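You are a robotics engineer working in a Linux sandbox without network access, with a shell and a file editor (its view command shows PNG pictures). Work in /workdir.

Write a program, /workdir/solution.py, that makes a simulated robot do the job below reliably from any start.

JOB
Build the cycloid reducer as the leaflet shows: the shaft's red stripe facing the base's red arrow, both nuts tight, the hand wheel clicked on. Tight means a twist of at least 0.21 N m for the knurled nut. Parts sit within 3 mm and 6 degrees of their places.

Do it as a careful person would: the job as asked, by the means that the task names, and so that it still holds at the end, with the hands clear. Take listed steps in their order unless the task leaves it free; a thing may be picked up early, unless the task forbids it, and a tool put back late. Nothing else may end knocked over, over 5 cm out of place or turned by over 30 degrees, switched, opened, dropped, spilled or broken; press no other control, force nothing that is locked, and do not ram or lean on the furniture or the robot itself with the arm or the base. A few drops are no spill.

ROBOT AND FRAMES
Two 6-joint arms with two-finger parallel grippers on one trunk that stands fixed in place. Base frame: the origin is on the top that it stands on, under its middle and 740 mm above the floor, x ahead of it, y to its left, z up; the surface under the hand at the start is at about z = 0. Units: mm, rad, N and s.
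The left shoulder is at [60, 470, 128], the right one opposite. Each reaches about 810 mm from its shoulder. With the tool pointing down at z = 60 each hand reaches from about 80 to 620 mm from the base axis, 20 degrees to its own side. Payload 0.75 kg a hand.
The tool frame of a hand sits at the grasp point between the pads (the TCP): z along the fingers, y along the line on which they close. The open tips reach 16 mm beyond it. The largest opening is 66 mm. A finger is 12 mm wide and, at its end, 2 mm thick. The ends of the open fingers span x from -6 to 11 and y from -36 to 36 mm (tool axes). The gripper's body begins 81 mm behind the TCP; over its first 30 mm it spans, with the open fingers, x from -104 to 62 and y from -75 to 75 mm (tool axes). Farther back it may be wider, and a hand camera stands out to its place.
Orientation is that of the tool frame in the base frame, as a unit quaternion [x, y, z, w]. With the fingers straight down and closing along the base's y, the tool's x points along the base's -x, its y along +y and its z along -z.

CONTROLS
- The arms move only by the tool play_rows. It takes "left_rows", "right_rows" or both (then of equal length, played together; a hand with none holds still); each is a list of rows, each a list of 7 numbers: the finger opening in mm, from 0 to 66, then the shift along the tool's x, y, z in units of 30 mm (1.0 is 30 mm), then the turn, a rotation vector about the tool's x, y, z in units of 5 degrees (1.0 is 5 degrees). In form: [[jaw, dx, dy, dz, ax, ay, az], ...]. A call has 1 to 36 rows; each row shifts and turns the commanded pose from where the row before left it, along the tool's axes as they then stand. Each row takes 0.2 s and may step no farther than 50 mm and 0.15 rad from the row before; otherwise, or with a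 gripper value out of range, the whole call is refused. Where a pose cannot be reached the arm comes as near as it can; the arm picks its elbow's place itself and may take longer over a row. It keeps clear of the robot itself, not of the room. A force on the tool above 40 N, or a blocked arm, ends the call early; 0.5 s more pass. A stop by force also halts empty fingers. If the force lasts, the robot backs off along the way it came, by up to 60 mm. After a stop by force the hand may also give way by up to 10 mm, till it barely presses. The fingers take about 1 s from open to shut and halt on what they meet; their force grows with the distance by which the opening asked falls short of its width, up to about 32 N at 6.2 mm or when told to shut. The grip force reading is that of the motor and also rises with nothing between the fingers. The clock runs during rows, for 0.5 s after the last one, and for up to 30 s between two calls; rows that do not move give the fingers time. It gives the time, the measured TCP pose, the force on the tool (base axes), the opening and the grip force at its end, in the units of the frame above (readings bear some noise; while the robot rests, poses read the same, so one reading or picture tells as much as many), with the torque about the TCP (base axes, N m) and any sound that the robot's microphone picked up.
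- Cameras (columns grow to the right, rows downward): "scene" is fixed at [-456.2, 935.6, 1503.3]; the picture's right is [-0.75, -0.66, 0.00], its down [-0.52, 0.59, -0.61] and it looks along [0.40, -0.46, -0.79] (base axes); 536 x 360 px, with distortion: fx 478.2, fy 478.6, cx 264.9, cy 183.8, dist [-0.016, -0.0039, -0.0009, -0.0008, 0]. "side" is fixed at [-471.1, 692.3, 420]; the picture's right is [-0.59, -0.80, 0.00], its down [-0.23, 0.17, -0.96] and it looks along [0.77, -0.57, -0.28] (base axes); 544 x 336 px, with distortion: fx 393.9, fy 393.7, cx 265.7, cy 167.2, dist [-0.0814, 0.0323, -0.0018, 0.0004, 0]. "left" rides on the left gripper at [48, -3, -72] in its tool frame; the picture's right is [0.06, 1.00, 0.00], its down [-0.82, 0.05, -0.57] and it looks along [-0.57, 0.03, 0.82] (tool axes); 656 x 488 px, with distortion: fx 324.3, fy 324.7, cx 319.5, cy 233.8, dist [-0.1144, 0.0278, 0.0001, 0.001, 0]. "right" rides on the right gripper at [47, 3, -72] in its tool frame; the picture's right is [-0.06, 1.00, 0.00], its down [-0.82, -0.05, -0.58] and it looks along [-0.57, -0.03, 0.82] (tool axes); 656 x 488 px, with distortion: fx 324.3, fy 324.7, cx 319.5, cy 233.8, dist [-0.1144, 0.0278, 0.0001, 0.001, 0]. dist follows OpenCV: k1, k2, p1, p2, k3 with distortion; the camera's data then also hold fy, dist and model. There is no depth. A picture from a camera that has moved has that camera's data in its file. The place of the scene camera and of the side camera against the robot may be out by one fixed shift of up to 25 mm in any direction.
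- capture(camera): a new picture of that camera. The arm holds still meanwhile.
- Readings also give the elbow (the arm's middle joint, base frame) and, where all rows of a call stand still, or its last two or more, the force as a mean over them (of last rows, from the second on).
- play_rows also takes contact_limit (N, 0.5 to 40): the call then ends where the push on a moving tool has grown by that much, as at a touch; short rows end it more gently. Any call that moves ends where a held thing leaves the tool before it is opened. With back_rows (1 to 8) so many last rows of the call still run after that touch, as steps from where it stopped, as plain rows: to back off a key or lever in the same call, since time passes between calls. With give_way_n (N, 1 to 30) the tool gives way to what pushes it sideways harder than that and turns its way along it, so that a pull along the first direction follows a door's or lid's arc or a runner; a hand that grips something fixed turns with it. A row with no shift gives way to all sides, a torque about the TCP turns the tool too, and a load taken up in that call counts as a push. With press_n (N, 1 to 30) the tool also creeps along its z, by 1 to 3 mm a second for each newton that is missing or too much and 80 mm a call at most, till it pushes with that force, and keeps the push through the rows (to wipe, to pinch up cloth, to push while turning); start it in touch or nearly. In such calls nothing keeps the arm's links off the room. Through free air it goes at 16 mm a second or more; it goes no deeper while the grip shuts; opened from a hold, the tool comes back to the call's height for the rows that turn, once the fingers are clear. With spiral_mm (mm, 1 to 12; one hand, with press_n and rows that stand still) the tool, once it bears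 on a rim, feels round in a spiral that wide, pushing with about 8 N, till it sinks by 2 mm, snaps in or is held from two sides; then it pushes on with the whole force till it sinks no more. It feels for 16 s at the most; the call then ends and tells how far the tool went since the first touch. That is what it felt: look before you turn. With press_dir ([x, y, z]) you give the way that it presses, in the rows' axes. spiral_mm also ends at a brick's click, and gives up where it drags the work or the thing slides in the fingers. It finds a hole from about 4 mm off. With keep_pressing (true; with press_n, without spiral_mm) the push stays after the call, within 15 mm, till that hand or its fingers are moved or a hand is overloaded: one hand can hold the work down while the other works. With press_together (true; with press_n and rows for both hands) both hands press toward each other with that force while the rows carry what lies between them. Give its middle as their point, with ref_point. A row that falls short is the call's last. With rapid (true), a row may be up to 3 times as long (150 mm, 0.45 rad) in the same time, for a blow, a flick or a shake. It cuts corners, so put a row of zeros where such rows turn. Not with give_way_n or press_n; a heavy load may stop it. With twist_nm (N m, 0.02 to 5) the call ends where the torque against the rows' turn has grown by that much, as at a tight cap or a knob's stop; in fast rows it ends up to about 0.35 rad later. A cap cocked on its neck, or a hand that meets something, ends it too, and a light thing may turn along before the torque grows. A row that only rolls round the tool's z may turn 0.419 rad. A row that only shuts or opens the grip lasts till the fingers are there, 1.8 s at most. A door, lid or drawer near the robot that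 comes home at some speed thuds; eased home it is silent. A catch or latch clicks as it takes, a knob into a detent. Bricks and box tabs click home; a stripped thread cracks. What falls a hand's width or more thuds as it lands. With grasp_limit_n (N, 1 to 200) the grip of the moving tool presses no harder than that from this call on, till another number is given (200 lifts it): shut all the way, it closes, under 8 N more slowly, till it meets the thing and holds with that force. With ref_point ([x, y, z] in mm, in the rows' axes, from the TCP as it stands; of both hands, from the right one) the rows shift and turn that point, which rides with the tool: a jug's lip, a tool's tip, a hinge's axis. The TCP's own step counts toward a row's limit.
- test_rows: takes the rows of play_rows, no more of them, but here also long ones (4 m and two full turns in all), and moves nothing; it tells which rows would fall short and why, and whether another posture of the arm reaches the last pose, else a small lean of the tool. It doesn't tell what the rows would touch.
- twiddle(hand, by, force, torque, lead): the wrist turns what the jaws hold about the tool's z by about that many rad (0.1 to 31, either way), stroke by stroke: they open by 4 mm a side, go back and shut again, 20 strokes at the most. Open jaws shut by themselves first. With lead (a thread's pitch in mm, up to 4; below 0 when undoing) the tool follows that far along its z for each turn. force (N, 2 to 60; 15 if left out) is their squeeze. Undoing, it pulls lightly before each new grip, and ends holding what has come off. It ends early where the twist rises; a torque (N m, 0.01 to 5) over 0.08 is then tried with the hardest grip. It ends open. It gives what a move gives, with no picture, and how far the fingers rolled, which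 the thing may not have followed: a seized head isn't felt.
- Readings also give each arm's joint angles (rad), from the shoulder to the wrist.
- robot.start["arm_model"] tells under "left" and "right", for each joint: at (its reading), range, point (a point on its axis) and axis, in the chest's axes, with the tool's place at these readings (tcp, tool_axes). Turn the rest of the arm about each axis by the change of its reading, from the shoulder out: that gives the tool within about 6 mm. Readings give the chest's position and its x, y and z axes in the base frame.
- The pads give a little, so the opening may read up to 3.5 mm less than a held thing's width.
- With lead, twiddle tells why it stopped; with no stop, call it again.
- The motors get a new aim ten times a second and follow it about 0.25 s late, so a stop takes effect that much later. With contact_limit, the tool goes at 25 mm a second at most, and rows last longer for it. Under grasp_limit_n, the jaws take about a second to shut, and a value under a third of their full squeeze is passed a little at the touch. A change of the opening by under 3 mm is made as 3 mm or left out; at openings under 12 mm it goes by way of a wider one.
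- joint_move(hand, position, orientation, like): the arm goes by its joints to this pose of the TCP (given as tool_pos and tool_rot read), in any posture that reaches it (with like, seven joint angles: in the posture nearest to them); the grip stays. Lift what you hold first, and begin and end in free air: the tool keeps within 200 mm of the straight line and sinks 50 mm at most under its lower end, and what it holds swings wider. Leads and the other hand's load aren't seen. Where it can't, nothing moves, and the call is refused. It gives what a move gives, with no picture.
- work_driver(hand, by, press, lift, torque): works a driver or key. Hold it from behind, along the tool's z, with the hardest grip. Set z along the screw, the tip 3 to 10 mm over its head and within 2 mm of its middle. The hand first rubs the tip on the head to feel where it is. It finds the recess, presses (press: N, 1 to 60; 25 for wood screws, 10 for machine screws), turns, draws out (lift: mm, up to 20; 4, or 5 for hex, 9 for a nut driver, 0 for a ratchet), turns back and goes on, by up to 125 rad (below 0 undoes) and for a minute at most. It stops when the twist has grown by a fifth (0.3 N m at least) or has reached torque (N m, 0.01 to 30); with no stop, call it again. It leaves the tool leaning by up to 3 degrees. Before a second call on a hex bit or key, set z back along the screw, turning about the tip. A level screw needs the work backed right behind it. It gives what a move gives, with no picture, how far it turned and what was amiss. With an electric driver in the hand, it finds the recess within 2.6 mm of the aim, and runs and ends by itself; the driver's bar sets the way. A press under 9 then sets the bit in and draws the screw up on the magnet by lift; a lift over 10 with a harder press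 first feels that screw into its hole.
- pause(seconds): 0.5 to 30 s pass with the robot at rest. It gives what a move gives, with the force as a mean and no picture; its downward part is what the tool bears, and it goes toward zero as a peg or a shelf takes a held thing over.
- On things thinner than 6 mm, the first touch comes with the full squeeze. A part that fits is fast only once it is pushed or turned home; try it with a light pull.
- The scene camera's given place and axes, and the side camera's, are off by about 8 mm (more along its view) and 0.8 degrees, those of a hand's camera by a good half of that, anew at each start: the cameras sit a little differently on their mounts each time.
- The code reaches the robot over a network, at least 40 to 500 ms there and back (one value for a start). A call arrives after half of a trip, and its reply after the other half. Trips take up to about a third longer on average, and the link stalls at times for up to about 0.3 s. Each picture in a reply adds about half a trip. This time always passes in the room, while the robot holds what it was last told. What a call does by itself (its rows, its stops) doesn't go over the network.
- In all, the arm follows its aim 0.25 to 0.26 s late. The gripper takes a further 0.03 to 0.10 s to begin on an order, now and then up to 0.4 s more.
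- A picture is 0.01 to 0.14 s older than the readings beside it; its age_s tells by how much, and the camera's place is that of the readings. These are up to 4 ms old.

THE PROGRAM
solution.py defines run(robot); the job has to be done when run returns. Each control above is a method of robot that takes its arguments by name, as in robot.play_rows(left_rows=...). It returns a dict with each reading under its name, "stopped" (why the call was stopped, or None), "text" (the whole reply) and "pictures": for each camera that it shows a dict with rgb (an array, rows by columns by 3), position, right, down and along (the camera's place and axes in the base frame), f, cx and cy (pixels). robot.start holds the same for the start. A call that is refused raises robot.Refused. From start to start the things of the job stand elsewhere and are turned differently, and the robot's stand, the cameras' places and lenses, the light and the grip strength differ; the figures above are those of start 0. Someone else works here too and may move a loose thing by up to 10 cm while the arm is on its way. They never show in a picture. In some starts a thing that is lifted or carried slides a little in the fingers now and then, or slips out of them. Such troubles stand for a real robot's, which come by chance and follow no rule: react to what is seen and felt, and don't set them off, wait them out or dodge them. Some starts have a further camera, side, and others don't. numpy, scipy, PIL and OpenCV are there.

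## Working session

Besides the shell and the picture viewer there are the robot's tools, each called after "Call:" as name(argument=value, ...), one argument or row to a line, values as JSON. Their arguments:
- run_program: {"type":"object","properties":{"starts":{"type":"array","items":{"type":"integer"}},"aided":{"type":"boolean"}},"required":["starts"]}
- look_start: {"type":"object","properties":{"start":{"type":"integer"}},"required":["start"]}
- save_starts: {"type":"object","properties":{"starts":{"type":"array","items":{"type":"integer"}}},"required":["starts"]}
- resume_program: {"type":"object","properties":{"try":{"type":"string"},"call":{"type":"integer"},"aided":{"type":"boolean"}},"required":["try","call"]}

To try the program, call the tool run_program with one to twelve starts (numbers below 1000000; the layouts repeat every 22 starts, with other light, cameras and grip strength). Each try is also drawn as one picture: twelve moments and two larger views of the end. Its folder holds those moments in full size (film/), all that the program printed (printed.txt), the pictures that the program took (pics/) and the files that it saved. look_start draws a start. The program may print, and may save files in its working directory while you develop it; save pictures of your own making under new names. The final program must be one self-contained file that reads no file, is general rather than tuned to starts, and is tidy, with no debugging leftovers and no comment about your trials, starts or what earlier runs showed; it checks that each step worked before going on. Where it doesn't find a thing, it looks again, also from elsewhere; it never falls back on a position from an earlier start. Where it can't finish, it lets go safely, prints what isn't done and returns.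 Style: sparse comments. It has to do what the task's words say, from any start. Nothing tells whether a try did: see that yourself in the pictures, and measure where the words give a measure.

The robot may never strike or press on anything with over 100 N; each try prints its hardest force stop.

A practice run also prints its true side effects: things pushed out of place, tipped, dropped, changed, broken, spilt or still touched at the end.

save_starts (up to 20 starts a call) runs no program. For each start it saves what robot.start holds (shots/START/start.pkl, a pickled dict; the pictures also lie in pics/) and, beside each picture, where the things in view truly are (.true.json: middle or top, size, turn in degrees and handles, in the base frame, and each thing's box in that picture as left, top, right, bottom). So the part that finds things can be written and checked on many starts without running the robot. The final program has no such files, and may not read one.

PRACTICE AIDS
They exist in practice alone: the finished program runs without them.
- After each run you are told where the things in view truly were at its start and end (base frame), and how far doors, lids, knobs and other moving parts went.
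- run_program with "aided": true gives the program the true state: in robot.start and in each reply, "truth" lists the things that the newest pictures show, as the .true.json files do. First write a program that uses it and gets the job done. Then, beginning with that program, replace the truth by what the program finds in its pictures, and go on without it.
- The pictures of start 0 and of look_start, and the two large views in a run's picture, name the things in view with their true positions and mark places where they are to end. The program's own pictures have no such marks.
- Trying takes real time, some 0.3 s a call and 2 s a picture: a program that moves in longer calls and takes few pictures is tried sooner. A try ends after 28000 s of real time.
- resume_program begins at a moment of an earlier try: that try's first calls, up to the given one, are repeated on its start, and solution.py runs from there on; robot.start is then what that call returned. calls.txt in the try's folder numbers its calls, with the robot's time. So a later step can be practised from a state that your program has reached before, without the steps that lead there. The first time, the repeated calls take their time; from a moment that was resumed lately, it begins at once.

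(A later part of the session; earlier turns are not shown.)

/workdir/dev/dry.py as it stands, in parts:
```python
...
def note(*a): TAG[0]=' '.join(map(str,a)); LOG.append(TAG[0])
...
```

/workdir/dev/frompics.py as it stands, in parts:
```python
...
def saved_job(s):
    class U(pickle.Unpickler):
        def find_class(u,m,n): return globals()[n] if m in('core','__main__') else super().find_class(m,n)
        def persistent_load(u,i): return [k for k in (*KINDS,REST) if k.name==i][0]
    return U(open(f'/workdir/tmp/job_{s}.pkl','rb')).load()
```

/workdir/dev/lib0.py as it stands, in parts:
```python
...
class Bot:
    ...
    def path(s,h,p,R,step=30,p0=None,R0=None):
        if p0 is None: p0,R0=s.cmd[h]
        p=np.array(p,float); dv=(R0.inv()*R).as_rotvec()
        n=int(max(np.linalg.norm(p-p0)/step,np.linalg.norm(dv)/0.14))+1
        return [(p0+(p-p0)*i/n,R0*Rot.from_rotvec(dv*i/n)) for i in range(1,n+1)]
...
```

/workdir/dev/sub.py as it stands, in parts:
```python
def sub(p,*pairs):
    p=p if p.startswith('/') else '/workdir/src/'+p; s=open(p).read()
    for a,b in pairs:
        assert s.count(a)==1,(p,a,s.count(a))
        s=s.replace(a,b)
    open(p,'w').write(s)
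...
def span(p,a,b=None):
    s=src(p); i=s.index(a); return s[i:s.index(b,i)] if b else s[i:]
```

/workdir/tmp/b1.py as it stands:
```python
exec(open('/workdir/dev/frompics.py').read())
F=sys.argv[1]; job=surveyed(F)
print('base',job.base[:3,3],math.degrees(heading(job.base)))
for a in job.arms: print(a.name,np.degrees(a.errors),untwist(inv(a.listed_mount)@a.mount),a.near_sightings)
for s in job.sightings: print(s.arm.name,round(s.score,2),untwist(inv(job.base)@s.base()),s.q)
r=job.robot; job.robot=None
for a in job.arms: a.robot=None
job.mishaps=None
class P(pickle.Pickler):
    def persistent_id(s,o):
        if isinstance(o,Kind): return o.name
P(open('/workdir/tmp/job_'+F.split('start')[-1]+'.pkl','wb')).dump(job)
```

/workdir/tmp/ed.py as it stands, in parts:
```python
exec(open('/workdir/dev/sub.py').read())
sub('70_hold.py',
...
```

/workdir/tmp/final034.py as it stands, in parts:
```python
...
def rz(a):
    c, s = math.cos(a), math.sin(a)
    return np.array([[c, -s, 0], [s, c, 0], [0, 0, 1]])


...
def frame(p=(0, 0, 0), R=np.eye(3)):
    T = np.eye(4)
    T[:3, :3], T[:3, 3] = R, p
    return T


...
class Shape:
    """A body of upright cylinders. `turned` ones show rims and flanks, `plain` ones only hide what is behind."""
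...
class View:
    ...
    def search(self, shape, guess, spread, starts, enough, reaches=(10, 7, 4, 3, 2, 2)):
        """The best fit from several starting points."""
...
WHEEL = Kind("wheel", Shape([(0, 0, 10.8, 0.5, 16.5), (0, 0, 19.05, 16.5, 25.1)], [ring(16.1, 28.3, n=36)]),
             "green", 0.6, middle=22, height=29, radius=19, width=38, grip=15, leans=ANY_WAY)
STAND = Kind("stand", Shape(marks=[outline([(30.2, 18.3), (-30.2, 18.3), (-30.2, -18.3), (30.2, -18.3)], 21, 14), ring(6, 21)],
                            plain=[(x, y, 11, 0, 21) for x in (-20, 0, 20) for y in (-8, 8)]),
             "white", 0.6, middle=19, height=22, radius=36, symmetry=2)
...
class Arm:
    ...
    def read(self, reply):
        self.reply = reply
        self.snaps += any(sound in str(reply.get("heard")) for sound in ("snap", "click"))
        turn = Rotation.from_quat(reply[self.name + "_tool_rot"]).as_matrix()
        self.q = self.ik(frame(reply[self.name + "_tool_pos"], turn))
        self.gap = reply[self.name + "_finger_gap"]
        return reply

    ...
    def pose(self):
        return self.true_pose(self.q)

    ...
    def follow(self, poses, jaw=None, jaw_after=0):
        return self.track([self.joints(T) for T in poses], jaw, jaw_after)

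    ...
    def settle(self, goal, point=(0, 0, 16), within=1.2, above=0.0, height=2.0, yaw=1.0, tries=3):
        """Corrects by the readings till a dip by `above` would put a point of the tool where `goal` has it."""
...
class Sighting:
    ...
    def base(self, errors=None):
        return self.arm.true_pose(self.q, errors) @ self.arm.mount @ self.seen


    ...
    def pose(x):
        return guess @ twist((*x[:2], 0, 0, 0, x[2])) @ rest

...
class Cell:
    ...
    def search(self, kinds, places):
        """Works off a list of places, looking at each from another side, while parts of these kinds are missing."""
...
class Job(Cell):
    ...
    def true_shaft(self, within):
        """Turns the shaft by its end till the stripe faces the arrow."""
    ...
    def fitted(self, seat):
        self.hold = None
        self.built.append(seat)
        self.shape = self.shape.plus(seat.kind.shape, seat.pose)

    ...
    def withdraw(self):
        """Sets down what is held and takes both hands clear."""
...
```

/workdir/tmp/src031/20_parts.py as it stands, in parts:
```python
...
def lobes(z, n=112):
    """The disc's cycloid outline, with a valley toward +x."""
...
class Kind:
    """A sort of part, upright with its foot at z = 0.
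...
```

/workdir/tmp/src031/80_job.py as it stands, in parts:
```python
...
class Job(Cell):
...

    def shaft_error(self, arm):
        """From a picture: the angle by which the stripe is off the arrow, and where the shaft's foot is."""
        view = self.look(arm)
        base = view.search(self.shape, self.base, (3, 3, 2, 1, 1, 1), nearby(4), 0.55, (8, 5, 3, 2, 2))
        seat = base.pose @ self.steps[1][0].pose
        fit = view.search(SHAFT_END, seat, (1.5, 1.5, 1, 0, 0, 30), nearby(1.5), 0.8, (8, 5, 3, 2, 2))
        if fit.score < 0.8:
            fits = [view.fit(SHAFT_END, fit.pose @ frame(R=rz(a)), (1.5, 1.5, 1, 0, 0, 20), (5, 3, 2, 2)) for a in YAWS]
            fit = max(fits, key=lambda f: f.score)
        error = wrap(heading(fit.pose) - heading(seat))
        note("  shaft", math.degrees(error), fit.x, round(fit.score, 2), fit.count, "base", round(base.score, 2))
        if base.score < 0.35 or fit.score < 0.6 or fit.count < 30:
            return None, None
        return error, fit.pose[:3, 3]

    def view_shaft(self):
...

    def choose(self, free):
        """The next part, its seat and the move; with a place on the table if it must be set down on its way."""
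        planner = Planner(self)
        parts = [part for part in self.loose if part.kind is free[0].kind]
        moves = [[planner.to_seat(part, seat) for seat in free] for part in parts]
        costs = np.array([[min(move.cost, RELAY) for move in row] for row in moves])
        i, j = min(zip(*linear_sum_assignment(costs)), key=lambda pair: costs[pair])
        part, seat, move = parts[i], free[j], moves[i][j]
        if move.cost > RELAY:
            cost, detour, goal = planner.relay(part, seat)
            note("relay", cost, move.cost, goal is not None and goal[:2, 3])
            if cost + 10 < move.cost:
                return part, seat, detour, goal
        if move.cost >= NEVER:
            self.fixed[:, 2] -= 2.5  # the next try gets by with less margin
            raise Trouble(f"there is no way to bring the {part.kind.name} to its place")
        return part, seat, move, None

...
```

```bash
cd /workdir; grep -n "note(" src/80_job.py | sed -n 1,30p | cut -c1-150; for d in runs/030_start* runs/02[0-5]_start*; do [ -f $d/notes.txt ] && echo $d $(grep -i "shaft error\|stripe\|  shaft " $d/notes.txt | cut -c1-45 | tr '\n' ';'); done | cut -c1-330 | head -50
```

```text
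18:        note("  miss", untwist(inv(goal) @ arm.pose), "gap", arm.gap, "force", arm.reply[arm.name + "_grip_force"])
32:        note("pick", kind.name, view.arm.name, "off", spot.at - part.at, "merit", spot.merit, "lean", spot.lean, "z", spot.pose[2, 3])
67:        note("  move", np.degrees([move.yaw, move.tilt]), move.cost)
69:            note("REPLAN")
130:        note("  set down", untwist(inv(goal) @ hold.pose), arm.reply[arm.name + "_force"])
146:        note("  shaft", math.degrees(error), fit.x, round(fit.score, 2), fit.count, "base", round(base.score, 2))
198:            note("relay", cost, move.cost, goal is not None and goal[:2, 3])
265:                note("TROUBLE", trouble)
runs/030_start166 [70] shaft -0.24 [ 0.05 -0.08 0.41 0. ;[269] shaft -1.03 [ 0.17 -0.09 0.4 0. ;[522] shaft 0.5 [ 0.09 -0.08 0.3 0. 0;
runs/030_start167 [65] shaft -0.19 [-0.14 -0.13 0.52 0. ;[229] shaft -0.05 [-0.22 -0.14 0.44 0. ;[475] shaft -0.02 [-0.09 -0.09 0.34 0. ;
runs/030_start168 [64] shaft -0.12 [-0.11 -0.2 0.45 0. ;[221] shaft 0.37 [-0.12 -0.25 0.36 0. ;[483] shaft 1.47 [-0.03 -0.16 0.28 0. ;
runs/030_start169 [68] shaft -0.06 [-0.17 0.05 0.5 0. ;[229] shaft 0.31 [-0.19 0.04 0.29 0. ;[524] shaft 3.94 [-0.11 -0.03 0.26 0. ;[526] shaft 3.54 [-0.09 -0.05 0.19 0. ;[534] shaft -0.82 [-0.1 0.03 0.29 0. ;
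runs/030_start170 [84] shaft 1.92 [-0.07 -0.04 0.32 0. 0;[252] shaft -0.58 [-0.13 -0.14 0.3 0. ;[512] shaft -1.78 [-0.02 -0.11 0.14 0. ;
runs/030_start171 [75] shaft -0.94 [ 0.07 -0.15 0.43 0. ;[266] shaft 0.6 [ 0.06 -0.17 0.46 0. 0;[282] shaft -0.26 [ 0.1 -0.17 0.49 0. ;[521] shaft -0.83 [ 0.21 0.11 0.43 0. ;[539] shaft 0.72 [0.18 0.1 0.37 0. 0. ;
runs/030_start172 [70] shaft -0.42 [ 0.2 -0.14 0.58 0. ;[245] shaft 2.93 [ 0.19 -0.37 0.52 0. ;[492] shaft 4.48 [0.16 0.01 0.41 0. 0. ;[494] shaft 4.4 [0.14 0.1 0.49 0. 0. 4;[505] shaft 0.14 [ 0.26 -0.04 0.45 0. ;
runs/030_start173 [64] shaft -0.29 [-0.02 -0.26 0.61 0. ;[218] shaft -2.16 [ 0.09 -0.32 0.64 0. ;[452] shaft -1.04 [ 0.42 -0.07 0.46 0. ;
runs/030_start174 [66] shaft -0.16 [ 0.1 -0.13 0.48 0. ;[243] shaft 2.18 [ 0.23 -0.14 0.46 0. ;[475] shaft 3.37 [ 0.15 -0.02 0.34 0. ;[477] shaft 2.61 [ 0.16 -0.02 0.32 0. ;[486] shaft -0.84 [ 0.19 0.01 0.39 0. ;
runs/030_start175 [67] shaft -2.68 [-0.11 -0.39 0.48 0. ;[224] shaft -1.26 [-0.08 -0.36 0.48 0. ;[455] shaft 0.08 [-0. -0.15 0.37 0. ;[463] shaft 0.73 [0.12 0.13 0.4 0. 0. ;
runs/030_start180 [64] shaft 0.73 [-0.07 0.01 0.43 0. 0;[217] shaft 2.36 [0.19 0.18 0.44 0. 0. ;[233] shaft 2.18 [0.16 0.19 0.38 0. 0. ;[469] shaft 2.84 [0.15 0.3 0.24 0. 0. ;[471] shaft 2.55 [0.02 0.21 0.4 0. 0. ;[479] shaft -0.2 [ 0.24 0.21 0.2 0. ;[498] shaft -0.45 [ 0.16 0.16 0.22 0. ;
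runs/030_start185 [65] shaft -0.45 [-0.13 -0.14 0.46 0. ;[234] shaft 0.36 [-0.13 -0.13 0.41 0. ;[504] shaft -1.0 [-0.06 -0.13 0.26 0. ;
runs/020_start141
runs/021_start152 [144] shaft -0.11 [ 0.06 -0.1 0.39 0. ;
runs/023_start152 [325] shaft 3.21 [ 0.14 -0.16 0.37 0. ;[338] shaft 3.01 [ 0.13 -0.12 0.25 0. ;[593] shaft 2.68 [0.11 0.01 0.25 0. 0. ;[595] shaft 3.69 [ 0.05 -0.07 0.29 0. ;[606] shaft 1.92 [0.25 0.03 0.21 0. 0. ;
runs/024_start44
runs/024_start49
runs/024_start52
runs/024_start57
runs/024_start61
runs/024_start65
runs/024_start89
runs/024_start90
runs/024_start94
runs/024_start95
runs/024_start96
runs/024_start99
runs/025_start100
runs/025_start101
runs/025_start103
runs/025_start104
runs/025_start106
runs/025_start107
runs/025_start110
runs/025_start111
runs/025_start113
runs/025_start114
runs/025_start115
runs/025_start117
```

```bash
cd /workdir; cp -r src tmp/src034; python - <<'E'
exec(open('/workdir/dev/sub.py').read())
print(span('80_job.py','    def shaft_error','    def choose'))
E
grep -n "def lobes" -B1 -A9 src/20_parts.py; grep -n "^DISC" -A2 src/20_parts.py; grep -n "shaft_error\|view_shaft\|true_shaft" src/* dev/*.py | cut -c1-140
```

```text
    def shaft_error(self, arm):
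        """From a picture: the angle by which the stripe is off the arrow, and where the shaft's foot is."""
        view = self.look(arm)
        base = view.search(self.shape, self.base, (3, 3, 2, 1, 1, 1), nearby(4), 0.55, (8, 5, 3, 2, 2))
        seat = base.pose @ self.steps[1][0].pose
        fit = view.search(SHAFT_END, seat, (1.5, 1.5, 1, 0, 0, 30), nearby(1.5), 0.8, (8, 5, 3, 2, 2))
        if fit.score < 0.8:
            fits = [view.fit(SHAFT_END, fit.pose @ frame(R=rz(a)), (1.5, 1.5, 1, 0, 0, 20), (5, 3, 2, 2)) for a in YAWS]
            fit = max(fits, key=lambda f: f.score)
        error = wrap(heading(fit.pose) - heading(seat))
        note("  shaft", math.degrees(error), fit.x, round(fit.score, 2), fit.count, "base", round(base.score, 2))
        if base.score < 0.35 or fit.score < 0.6 or fit.count < 30:
            return None, None
        return error, fit.pose[:3, 3]

    def view_shaft(self):
        arm = self.nearer_arm(self.base[:2, 3])
        for roll in (0, 1.5, -1.5):
            yaw = azimuth(self.base[:2, 3] - arm.shoulder[:2]) + roll
            self.travel(arm, frame((*self.base[:2, 3], SHAFT_TOP + 42), downward(yaw)), OPEN)
            error, foot = self.shaft_error(arm)
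            if error is not None:
                return arm, error, foot
            self.find_base_again(arm)
        raise Trouble("the shaft's pointer can't be seen")

    def true_shaft(self, within):
        """Turns the shaft by its end till the stripe faces the arrow."""
        for _ in range(6):
            arm, error, foot = self.view_shaft()
            if abs(error) < math.radians(within):
                return
            foot, hull, obstacles = foot + (0, 0, 13), hand_points(26), self.obstacles()

            def cost(yaw, tilt, turn):
                return 20 * abs(tilt) + 30 * abs(turn + error) + max(
                    pose_cost(arm, grasp_pose(SHAFT, foot, yaw + t * turn, tilt), hull, obstacles, 25) for t in (0, 0.25, 0.5, 0.75, 1))

            yaw, tilt, turn = min(itertools.product(YAWS, TILTS[:5], {-error, np.clip(-error, -1, 1)}), key=lambda c: cost(*c))
            if cost(yaw, tilt, turn) >= NEVER:
                raise Trouble("the shaft's end is out of reach")
            self.travel(arm, shifted(grasp_pose(SHAFT, foot, yaw, tilt), z=35), OPEN)
            again = self.shaft_error(arm)[1]
            foot = foot if again is None else again + (0, 0, 13)
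            self.close_on(arm, grasp_pose(SHAFT, foot, yaw, tilt), SHAFT, 13)
            about = frame(-foot) @ arm.pose
            poses = [frame(foot, rz(a)) @ about for a in np.linspace(0, turn, 3 + int(abs(turn) / 0.1))[1:]]
            arm.follow(poses)
            arm.settle(poses[-1], within=3, height=3, yaw=0.7, tries=2)
            arm.release(24, 25)
        raise Trouble("the shaft's stripe does not stay at the arrow")


33-
34:def lobes(z, n=112):
35-    """The disc's cycloid outline, with a valley toward +x."""
36-    t = (np.arange(n) + 0.5) * 2 * np.pi / n
37-    path = 50 * np.exp(1j * t) - THROW * np.exp(8j * t)
38-    along = 50j * np.exp(1j * t) - 8j * THROW * np.exp(8j * t)
39-    along /= abs(along)
40-    path += 7.6j * along
41-    return np.c_[path.real, path.imag, np.full(n, z), along.real, along.imag, 0 * t, np.tile((0, 0, z, 0), (n, 1))]
42-
43-
83:DISC = Kind("disc", Shape([(0, 0, 19.6, 9.6, 23)], [lobes(9.5), ring(13.6, 24, n=32)], [(0, 0, 40.5, 0.5, 9.5)]),
84-            "red", 0.7, middle=7, height=24, radius=46, width=39, grip=13, symmetry=7)
85-TUBE = Kind("tube", Shape([(0, 0, 9, 0.7, 47.3)], [ring(4.35, 47.3, n=16)]),
src/80_job.py:136:    def shaft_error(self, arm):
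src/80_job.py:151:    def view_shaft(self):
src/80_job.py:156:            error, foot = self.shaft_error(arm)
src/80_job.py:162:    def true_shaft(self, within):
src/80_job.py:165:            arm, error, foot = self.view_shaft()
src/80_job.py:178:            again = self.shaft_error(arm)[1]
src/80_job.py:213:            self.true_shaft(2.5)
src/80_job.py:215:            self.true_shaft(4)
```

```bash
cd /workdir; python - <<'E'
exec(open('/workdir/dev/sub.py').read())
sub('20_parts.py',('''TUBE = Kind("tube"''','''DISC_RIM = Shape(marks=[lobes(9.5, 224)])
DISC_PLAY = math.radians(5.5)
TUBE = Kind("tube"'''))
sub('80_job.py',
('''    def shaft_error(self, arm):
        """From a picture: the angle by which the stripe is off the arrow, and where the shaft's foot is."""
''','''    def disc_lead(self, view, base, error):
        """How much further the disc is turned off its place than the shaft; 0 where no disc is made out."""
        seat = self.steps[4][0]
        if seat not in self.built:
            return 0
        starts = [(0, 0, 0, 0, 0, a) for a in (0, -4, 4, -8, 8)]
        fit = view.search(DISC_RIM, base @ seat.pose, (2, 2, 1, 0, 0, 8), starts, 0.9, (5, 3, 2, 2))
        note("  disc", fit.x, round(fit.score, 2), fit.count)
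        return math.radians(fit.x[5]) - error if fit.score > 0.4 and fit.count > 80 else 0

    def sight_shaft(self, arm):
        """From a picture: the stripe's angle off the arrow, the disc's lead and the shaft's foot; None if unseen."""
'''),
('''            return None, None
        return error, fit.pose[:3, 3]
''','''            return None
        return error, self.disc_lead(view, base.pose, error), fit.pose[:3, 3]
'''),
('''            error, foot = self.shaft_error(arm)
            if error is not None:
                return arm, error, foot
''','''            seen = self.sight_shaft(arm)
            if seen:
                return arm, *seen
'''),
('''        """Turns the shaft by its end till the stripe faces the arrow."""
        for _ in range(6):
            arm, error, foot = self.view_shaft()
            if abs(error) < math.radians(within):
                return
''','''        """Turns the shaft by its end till the stripe faces the arrow.

        The disc turns along within its play: a turn past the arrow and back leaves it in the middle of that.
        """
        for attempt in range(7):
            arm, error, lead, foot = self.view_shaft()
            if abs(error) < math.radians(within) and (attempt > 2 or abs(error + lead) < math.radians(within + 1)):
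                return
'''),
('''            again = self.shaft_error(arm)[1]
            foot = foot if again is None else again + (0, 0, 13)
''','''            again = self.sight_shaft(arm)
            foot = again[2] + (0, 0, 13) if again else foot
'''),
('''            poses = [frame(foot, rz(a)) @ about for a in np.linspace(0, turn, 3 + int(abs(turn) / 0.1))[1:]]
            arm.follow(poses)
            arm.settle(poses[-1], within=3, height=3, yaw=0.7, tries=2)
''','''            stops = [0, turn + math.copysign(DISC_PLAY, lead), turn] if abs(lead) > 0.045 else [0, turn]
            for start, end in zip(stops, stops[1:]):
                poses = [frame(foot, rz(a)) @ about for a in np.linspace(start, end, 3 + int(abs(end - start) / 0.1))[1:]]
                arm.follow(poses)
                arm.settle(poses[-1], within=3, height=3, yaw=0.7, tries=2)
'''))
E
python tmp/b1.py runs/034_start220 | grep -v found | head -3
python - <<'E'
import glob
F='runs/034_start220'
caps=[l.split()[0] for l in open(F+'/calls.txt') if 'capture' in l]
pics=[f.split('/')[-1] for f in sorted(glob.glob(F+'/pics/*.png')) if '/000_' not in f]
print(list(zip(caps,pics))[-9:])
E
sed -n 468,482p runs/034_start220/calls.txt
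```

```text
base [253.72  72.16   0.  ] -87.02707506198499
left [ 1.02  0.23 -0.07 -3.08 -0.4  -3.38 -0.25  0.02 -0.95 -0.97] [ 5.21  0.1  12.68 -0.03  0.42  0.1 ] 2
right [-0.24  0.23 -0.34 -0.34  0.63 -0.64 -0.05 -0.04  0.62  0.68] [ 3.99 -1.49 -1.54 -0.01  0.23  0.02] 2
[('463', '509_left.png'), ('467', '513_left.png'), ('477', '523_left.png'), ('479', '526_left.png'), ('489', '536_left.png'), ('491', '538_left.png'), ('496', '543_left.png'), ('500', '547_left.png'), ('504', '551_left.png')]
468 1065.0 s joint_move
469 1065.9 s play_rows
470 1066.7 s play_rows
471 1067.5 s play_rows
472 1068.3 s play_rows
473 1069.4 s play_rows
474 1070.6 s play_rows
475 1072.5 s play_rows
476 1076.4 s play_rows
477 1076.5 s capture
478 1081.6 s play_rows
479 1081.7 s capture
480 1083.5 s play_rows
481 1085.3 s play_rows
482 1086.8 s play_rows
```

```bash
cd /workdir; cat > solution.py <<'E'
import os; os.environ['OMP_NUM_THREADS']=os.environ['OPENBLAS_NUM_THREADS']='1'
import sys; sys.path.insert(0,'/workdir/dev')
G={}
exec(open('/workdir/dev/frompics.py').read(),G)
exec('''
def note(*a):
    if a[0].strip() in ('shaft','disc') or a[0][:2]=='==': print(*a)
def go(robot):
    job=saved_job(220); job.robot=robot; job.mishaps=(Trouble,robot.Refused,ValueError); S=job.steps
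    for a in job.arms:
        a.robot=robot; a.read(robot.start); a.aim,a.lost,a.jaw=a.q.copy(),True,66.
    for st in S[:9]:
        for s in st: job.fitted(s)
    job.loose=[p for p in job.loose if p.kind in (WHEEL,STAND)]
    job.true_shaft(2.5)
    real=job.sight_shaft
    for off in (20,-9,5,-35):
        note('== offset',off)
        def fake(arm):
            e,l,f=real(arm); return e-math.radians(off),0,f
        job.sight_shaft=fake
        def once():
            n=[0]; vs=Job.view_shaft
            def view():
                n[0]+=1
                return vs(job) if n[0]==1 else (None,0,0,None)
            job.view_shaft=view; job.true_shaft(2.5); del job.view_shaft
        once(); job.sight_shaft=real
        note('== correct')
        job.true_shaft(2.5)
    job.withdraw()
''',G)
def run(robot): G['go'](robot)
E
```

```text
(no output)
```

Call:
resume_program(
  try="034_start220",
  call=476,
)

```text
start 220: the program ran to its end; ended at 1248 s after 108 calls; force stops 2, the hardest at 40 N; side effects: none; picture: runs/036_start220/film.png
truly, at the start (base frame, mm): reducer base middle [245.0, 75.0, 44.0], turned -87.0 degrees; ball bearing middle [317.0, 386.0, 9.0], turned 80.0 degrees; cam shaft middle [56.0, 114.0, 44.0], turned -124.0 degrees; brass roller middle [139.0, -97.0, 9.0], turned 129.0 degrees; brass roller middle [316.0, -300.0, 9.0], turned 64.0 degrees; brass roller middle [378.0, 63.0, 9.0], turned 167.0 degrees; brass roller middle [368.0, 4.0, 9.0], turned 36.0 degrees; brass roller middle [396.0, -192.0, 9.0], turned -10.0 degrees; brass roller middle [300.0, -362.0, 9.0], turned 3.0 degrees; brass roller middle [258.0, -61.0, 9.0], turned -60.0 degrees; brass roller middle [75.0, -175.0, 9.0],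 turned -21.0 degrees; cam bush middle [125.0, 282.0, 12.0], turned -38.0 degrees; lobed disc middle [319.0, 482.0, 12.0], turned -30.0 degrees; spacer tube middle [82.0, 200.0, 24.0], turned -163.0 degrees; spacer tube middle [401.0, 583.0, 24.0], turned 25.0 degrees; bridge bar middle [340.0, -160.0, 17.0], turned -90.0 degrees
truly, at the end (base frame, mm): reducer base middle [245.0, 75.0, 44.0], turned -87.0 degrees; ball bearing middle [252.0, 75.0, 23.0], turned 32.0 degrees; cam shaft middle [249.0, 75.0, 60.0], turned -89.0 degrees; brass roller middle [285.0, 113.0, 41.0], turned 152.0 degrees; brass roller middle [289.0, 42.0, 41.0], turned -45.0 degrees; brass roller middle [248.0, 125.0, 41.0], turned 152.0 degrees; brass roller middle [214.0, 109.0, 41.0], turned -110.0 degrees; brass roller middle [218.0, 37.0, 41.0], turned 23.0 degrees; brass roller middle [254.0, 25.0, 41.0], turned 33.0 degrees; brass roller middle [301.0, 78.0, 41.0], turned 179.0 degrees; brass roller middle [201.0, 72.0, 41.0], turned 103.0 degrees; cam bush middle [249.0, 75.0, 47.0], turned -22.0 degrees; lobed disc middle [251.0, 76.0, 47.0], turned -87.0 degrees; spacer tube middle [256.0, -4.0, 38.0], turned -149.0 degrees; spacer tube middle [247.0, 155.0, 38.0], turned -45.0 degrees; bridge bar middle [251.0, 75.0, 67.0], turned -87.0 degrees
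9  0.    0.   19.53] 1.0 50 base 0.58
  disc [-0.77 -0.54  0.73  0.    0.    6.  ] 0.68 215
  shaft 19.505686175608805 [-0.14  0.03  0.34  0.    0.   19.51] 1.0 50 base 0.58
  disc [-0.83 -0.55  0.73  0.    0.    5.87] 0.67 204
  shaft -0.3892621468503918 [-0.11  0.04  0.2   0.    0.   -0.39] 1.0 50 base 0.62
  disc [-0.8   0.69  0.36  0.    0.    0.36] 0.66 217
== offset -9
  shaft -0.3831090912584393 [-0.15  0.03  0.32  0.    0.   -0.38] 0.98 50 base 0.62
  disc [-0.78  0.69  0.39  0.    0.    0.42] 0.66 224
  shaft -0.23367913284131508 [-0.08  0.03  0.16  0.    0.   -0.23] 0.98 50 base 0.6
  disc [-0.81  0.74  0.3   0.    0.    0.43] 0.69 211
== correct
  shaft -8.731694893690776 [-0.03  0.06  0.24  0.    0.   -8.73] 1.0 50 base 0.59
  disc [-0.63  0.53  0.44  0.    0.   -5.31] 0.64 224
  shaft -8.732538570577441 [-0.   -0.    0.18  0.    0.   -8.73] 0.96 50 base 0.61
  disc [-0.64  0.64  0.24  0.    0.   -5.3 ] 0.68 210
  shaft -0.5696584560277893 [-0.1  -0.05  0.11  0.    0.   -0.57] 1.0 50 base 0.7
  disc [ 0.12 -0.46  0.37  0.    0.   -0.49] 0.7 212
== offset 5
  shaft 0.042366213580393546 [-0.12 -0.03  0.2   0.    0.    0.04] 1.0 50 base 0.69
  disc [ 0.11 -0.39  0.27  0.    0.   -0.54] 0.7 214
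  shaft -0.13471344428270338 [-0.12 -0.02  0.22  0.    0.   -0.13] 1.0 50 base 0.68
  disc [ 0.12 -0.46  0.41  0.    0.   -0.49] 0.7 207
== correct
  shaft 3.845463339416393 [-0.14 -0.05  0.2   0.    0.    3.85] 0.96 50 base 0.64
  disc [ 0.06 -0.44  0.52  0.    0.    4.04] 0.68 212
  shaft 3.6958082984278717 [-0.14 -0.07  0.28  0.    0.    3.7 ] 0.94 50 base 0.6
  disc [-0.06 -0.63  0.77  0.    0.    3.96] 0.68 205
  shaft 0.6081514882559865 [-0.01 -0.03  0.08  0.    0.    0.61] 0.96 50 base 0.72
  disc [-0.03 -0.1   0.25  0.    0.    0.33] 0.7 214
== offset -35
  shaft 0.6682781764273724 [-0.08 -0.04  0.23  0.    0.    0.67] 0.98 50 base 0.72
  disc [-0.02 -0.06  0.25  0.    0.    0.36] 0.67 224
  shaft 0.6876350274482327 [-0.07 -0.09  0.29  0.    0.    0.69] 0.98 50 base 0.69
  disc [ 0.04 -0.18  0.4   0.    0.    0.29] 0.62 202
== correct
  shaft -33.33144931406107 [  0.1    0.14   0.14   0.     0.   -33.33] 0.96 50 base 0.57
  disc [-0.68  0.2   0.03  0.    0.   -4.69] 0.64 214
  shaft -33.84966079214069 [ -0.07   0.04   0.31   0.     0.   -33.85] 1.0 50 base 0.59
  disc [-0.65  0.29 -0.23  0.    0.   -4.61] 0.66 215
  shaft -2.1369542101002015 [-0.03  0.05  0.12  0.    0.   -2.14] 0.96 50 base 0.58
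  disc [-0.85 -0.78  0.08  0.    0.    0.38] 0.68 208
```

```bash
cd /workdir; head -8 runs/036_start220/printed.txt; grep -n joint_move runs/036_start220/calls.txt | tail -6; wc -l runs/036_start220/calls.txt; python dev/build.py solution.py; cp solution.py tmp/final037.py; diff tmp/final034.py solution.py; timeout 500 python dev/dry.py 5 | tail -3
```

```text
  shaft 3.7935823609201185 [-0.07 -0.04  0.2   0.    0.    3.79] 0.98 50 base 0.64
  disc [-0.55  0.75  0.33  0.    0.    1.15] 0.66 224
  shaft 3.9040746169755884 [-0.09 -0.05  0.29  0.    0.    3.9 ] 0.92 50 base 0.65
  disc [-0.55  0.66  0.52  0.    0.    1.19] 0.68 211
  shaft 0.6284641938052616 [-0.12 -0.    0.21  0.    0.    0.63] 0.96 50 base 0.63
  disc [-0.61  0.57  0.68  0.    0.   -1.17] 0.65 224
== offset 20
  shaft 0.5565903410551207 [-0.21 -0.01  0.34  0.    0.    0.56] 0.98 50 base 0.64
175:175 437.3 s joint_move
203:203 495.2 s joint_move
395:395 886.3 s joint_move
412:412 918.9 s joint_move
468:468 1065.0 s joint_move
477:477 1077.2 s joint_move
584 runs/036_start220/calls.txt
unused local edges eye
2079 lines; longest 136 over 130: 6
443a444,445
> DISC_RIM = Shape(marks=[lobes(9.5, 224)])
> DISC_PLAY = math.radians(5.5)
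1907,1908c1909,1919
<     def shaft_error(self, arm):
<         """From a picture: the angle by which the stripe is off the arrow, and where the shaft's foot is."""
---
>     def disc_lead(self, view, base, error):
>         """How much further the disc is turned off its place than the shaft; 0 where no disc is made out."""
>         seat = self.steps[4][0]
>         if seat not in self.built:
>             return 0
>         starts = [(0, 0, 0, 0, 0, a) for a in (0, -4, 4, -8, 8)]
>         fit = view.search(DISC_RIM, base @ seat.pose, (2, 2, 1, 0, 0, 8), starts, 0.9, (5, 3, 2, 2))
>         return math.radians(fit.x[5]) - error if fit.score > 0.4 and fit.count > 80 else 0
> 
>     def sight_shaft(self, arm):
>         """From a picture: the stripe's angle off the arrow, the disc's lead and the shaft's foot; None if unseen."""
1918,1919c1929,1930
<             return None, None
<         return error, fit.pose[:3, 3]
---
>             return None
>         return error, self.disc_lead(view, base.pose, error), fit.pose[:3, 3]
1926,1928c1937,1939
<             error, foot = self.shaft_error(arm)
<             if error is not None:
<                 return arm, error, foot
---
>             seen = self.sight_shaft(arm)
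>             if seen:
>                 return arm, *seen
1933,1936c1944,1950
<         """Turns the shaft by its end till the stripe faces the arrow."""
<         for _ in range(6):
<             arm, error, foot = self.view_shaft()
<             if abs(error) < math.radians(within):
---
>         """Turns the shaft by its end till the stripe faces the arrow.
> 
>         The disc turns along within its play: a turn past the arrow and back leaves it in the middle of that.
>         """
>         for attempt in range(7):
>             arm, error, lead, foot = self.view_shaft()
>             if abs(error) < math.radians(within) and (attempt > 2 or abs(error + lead) < math.radians(within + 1)):
1948,1949c1962,1963
<             again = self.shaft_error(arm)[1]
<             foot = foot if again is None else again + (0, 0, 13)
---
>             again = self.sight_shaft(arm)
>             foot = again[2] + (0, 0, 13) if again else foot
1952,1954c1966,1970
<             poses = [frame(foot, rz(a)) @ about for a in np.linspace(0, turn, 3 + int(abs(turn) / 0.1))[1:]]
<             arm.follow(poses)
<             arm.settle(poses[-1], within=3, height=3, yaw=0.7, tries=2)
---
>             stops = [0, turn + math.copysign(DISC_PLAY, lead), turn] if abs(lead) > 0.045 else [0, turn]
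>             for start, end in zip(stops, stops[1:]):
>                 poses = [frame(foot, rz(a)) @ about for a in np.linspace(start, end, 3 + int(abs(end - start) / 0.1))[1:]]
>                 arm.follow(poses)
>                 arm.settle(poses[-1], within=3, height=3, yaw=0.7, tries=2)
A nut is tightened to 0.36 N m.
A nut is tightened to 0.36 N m.
5 ok calls 434 pics 105 sim 854 cpu 37 relays 1 tilted 5 worst 13.02842213678396 []
```

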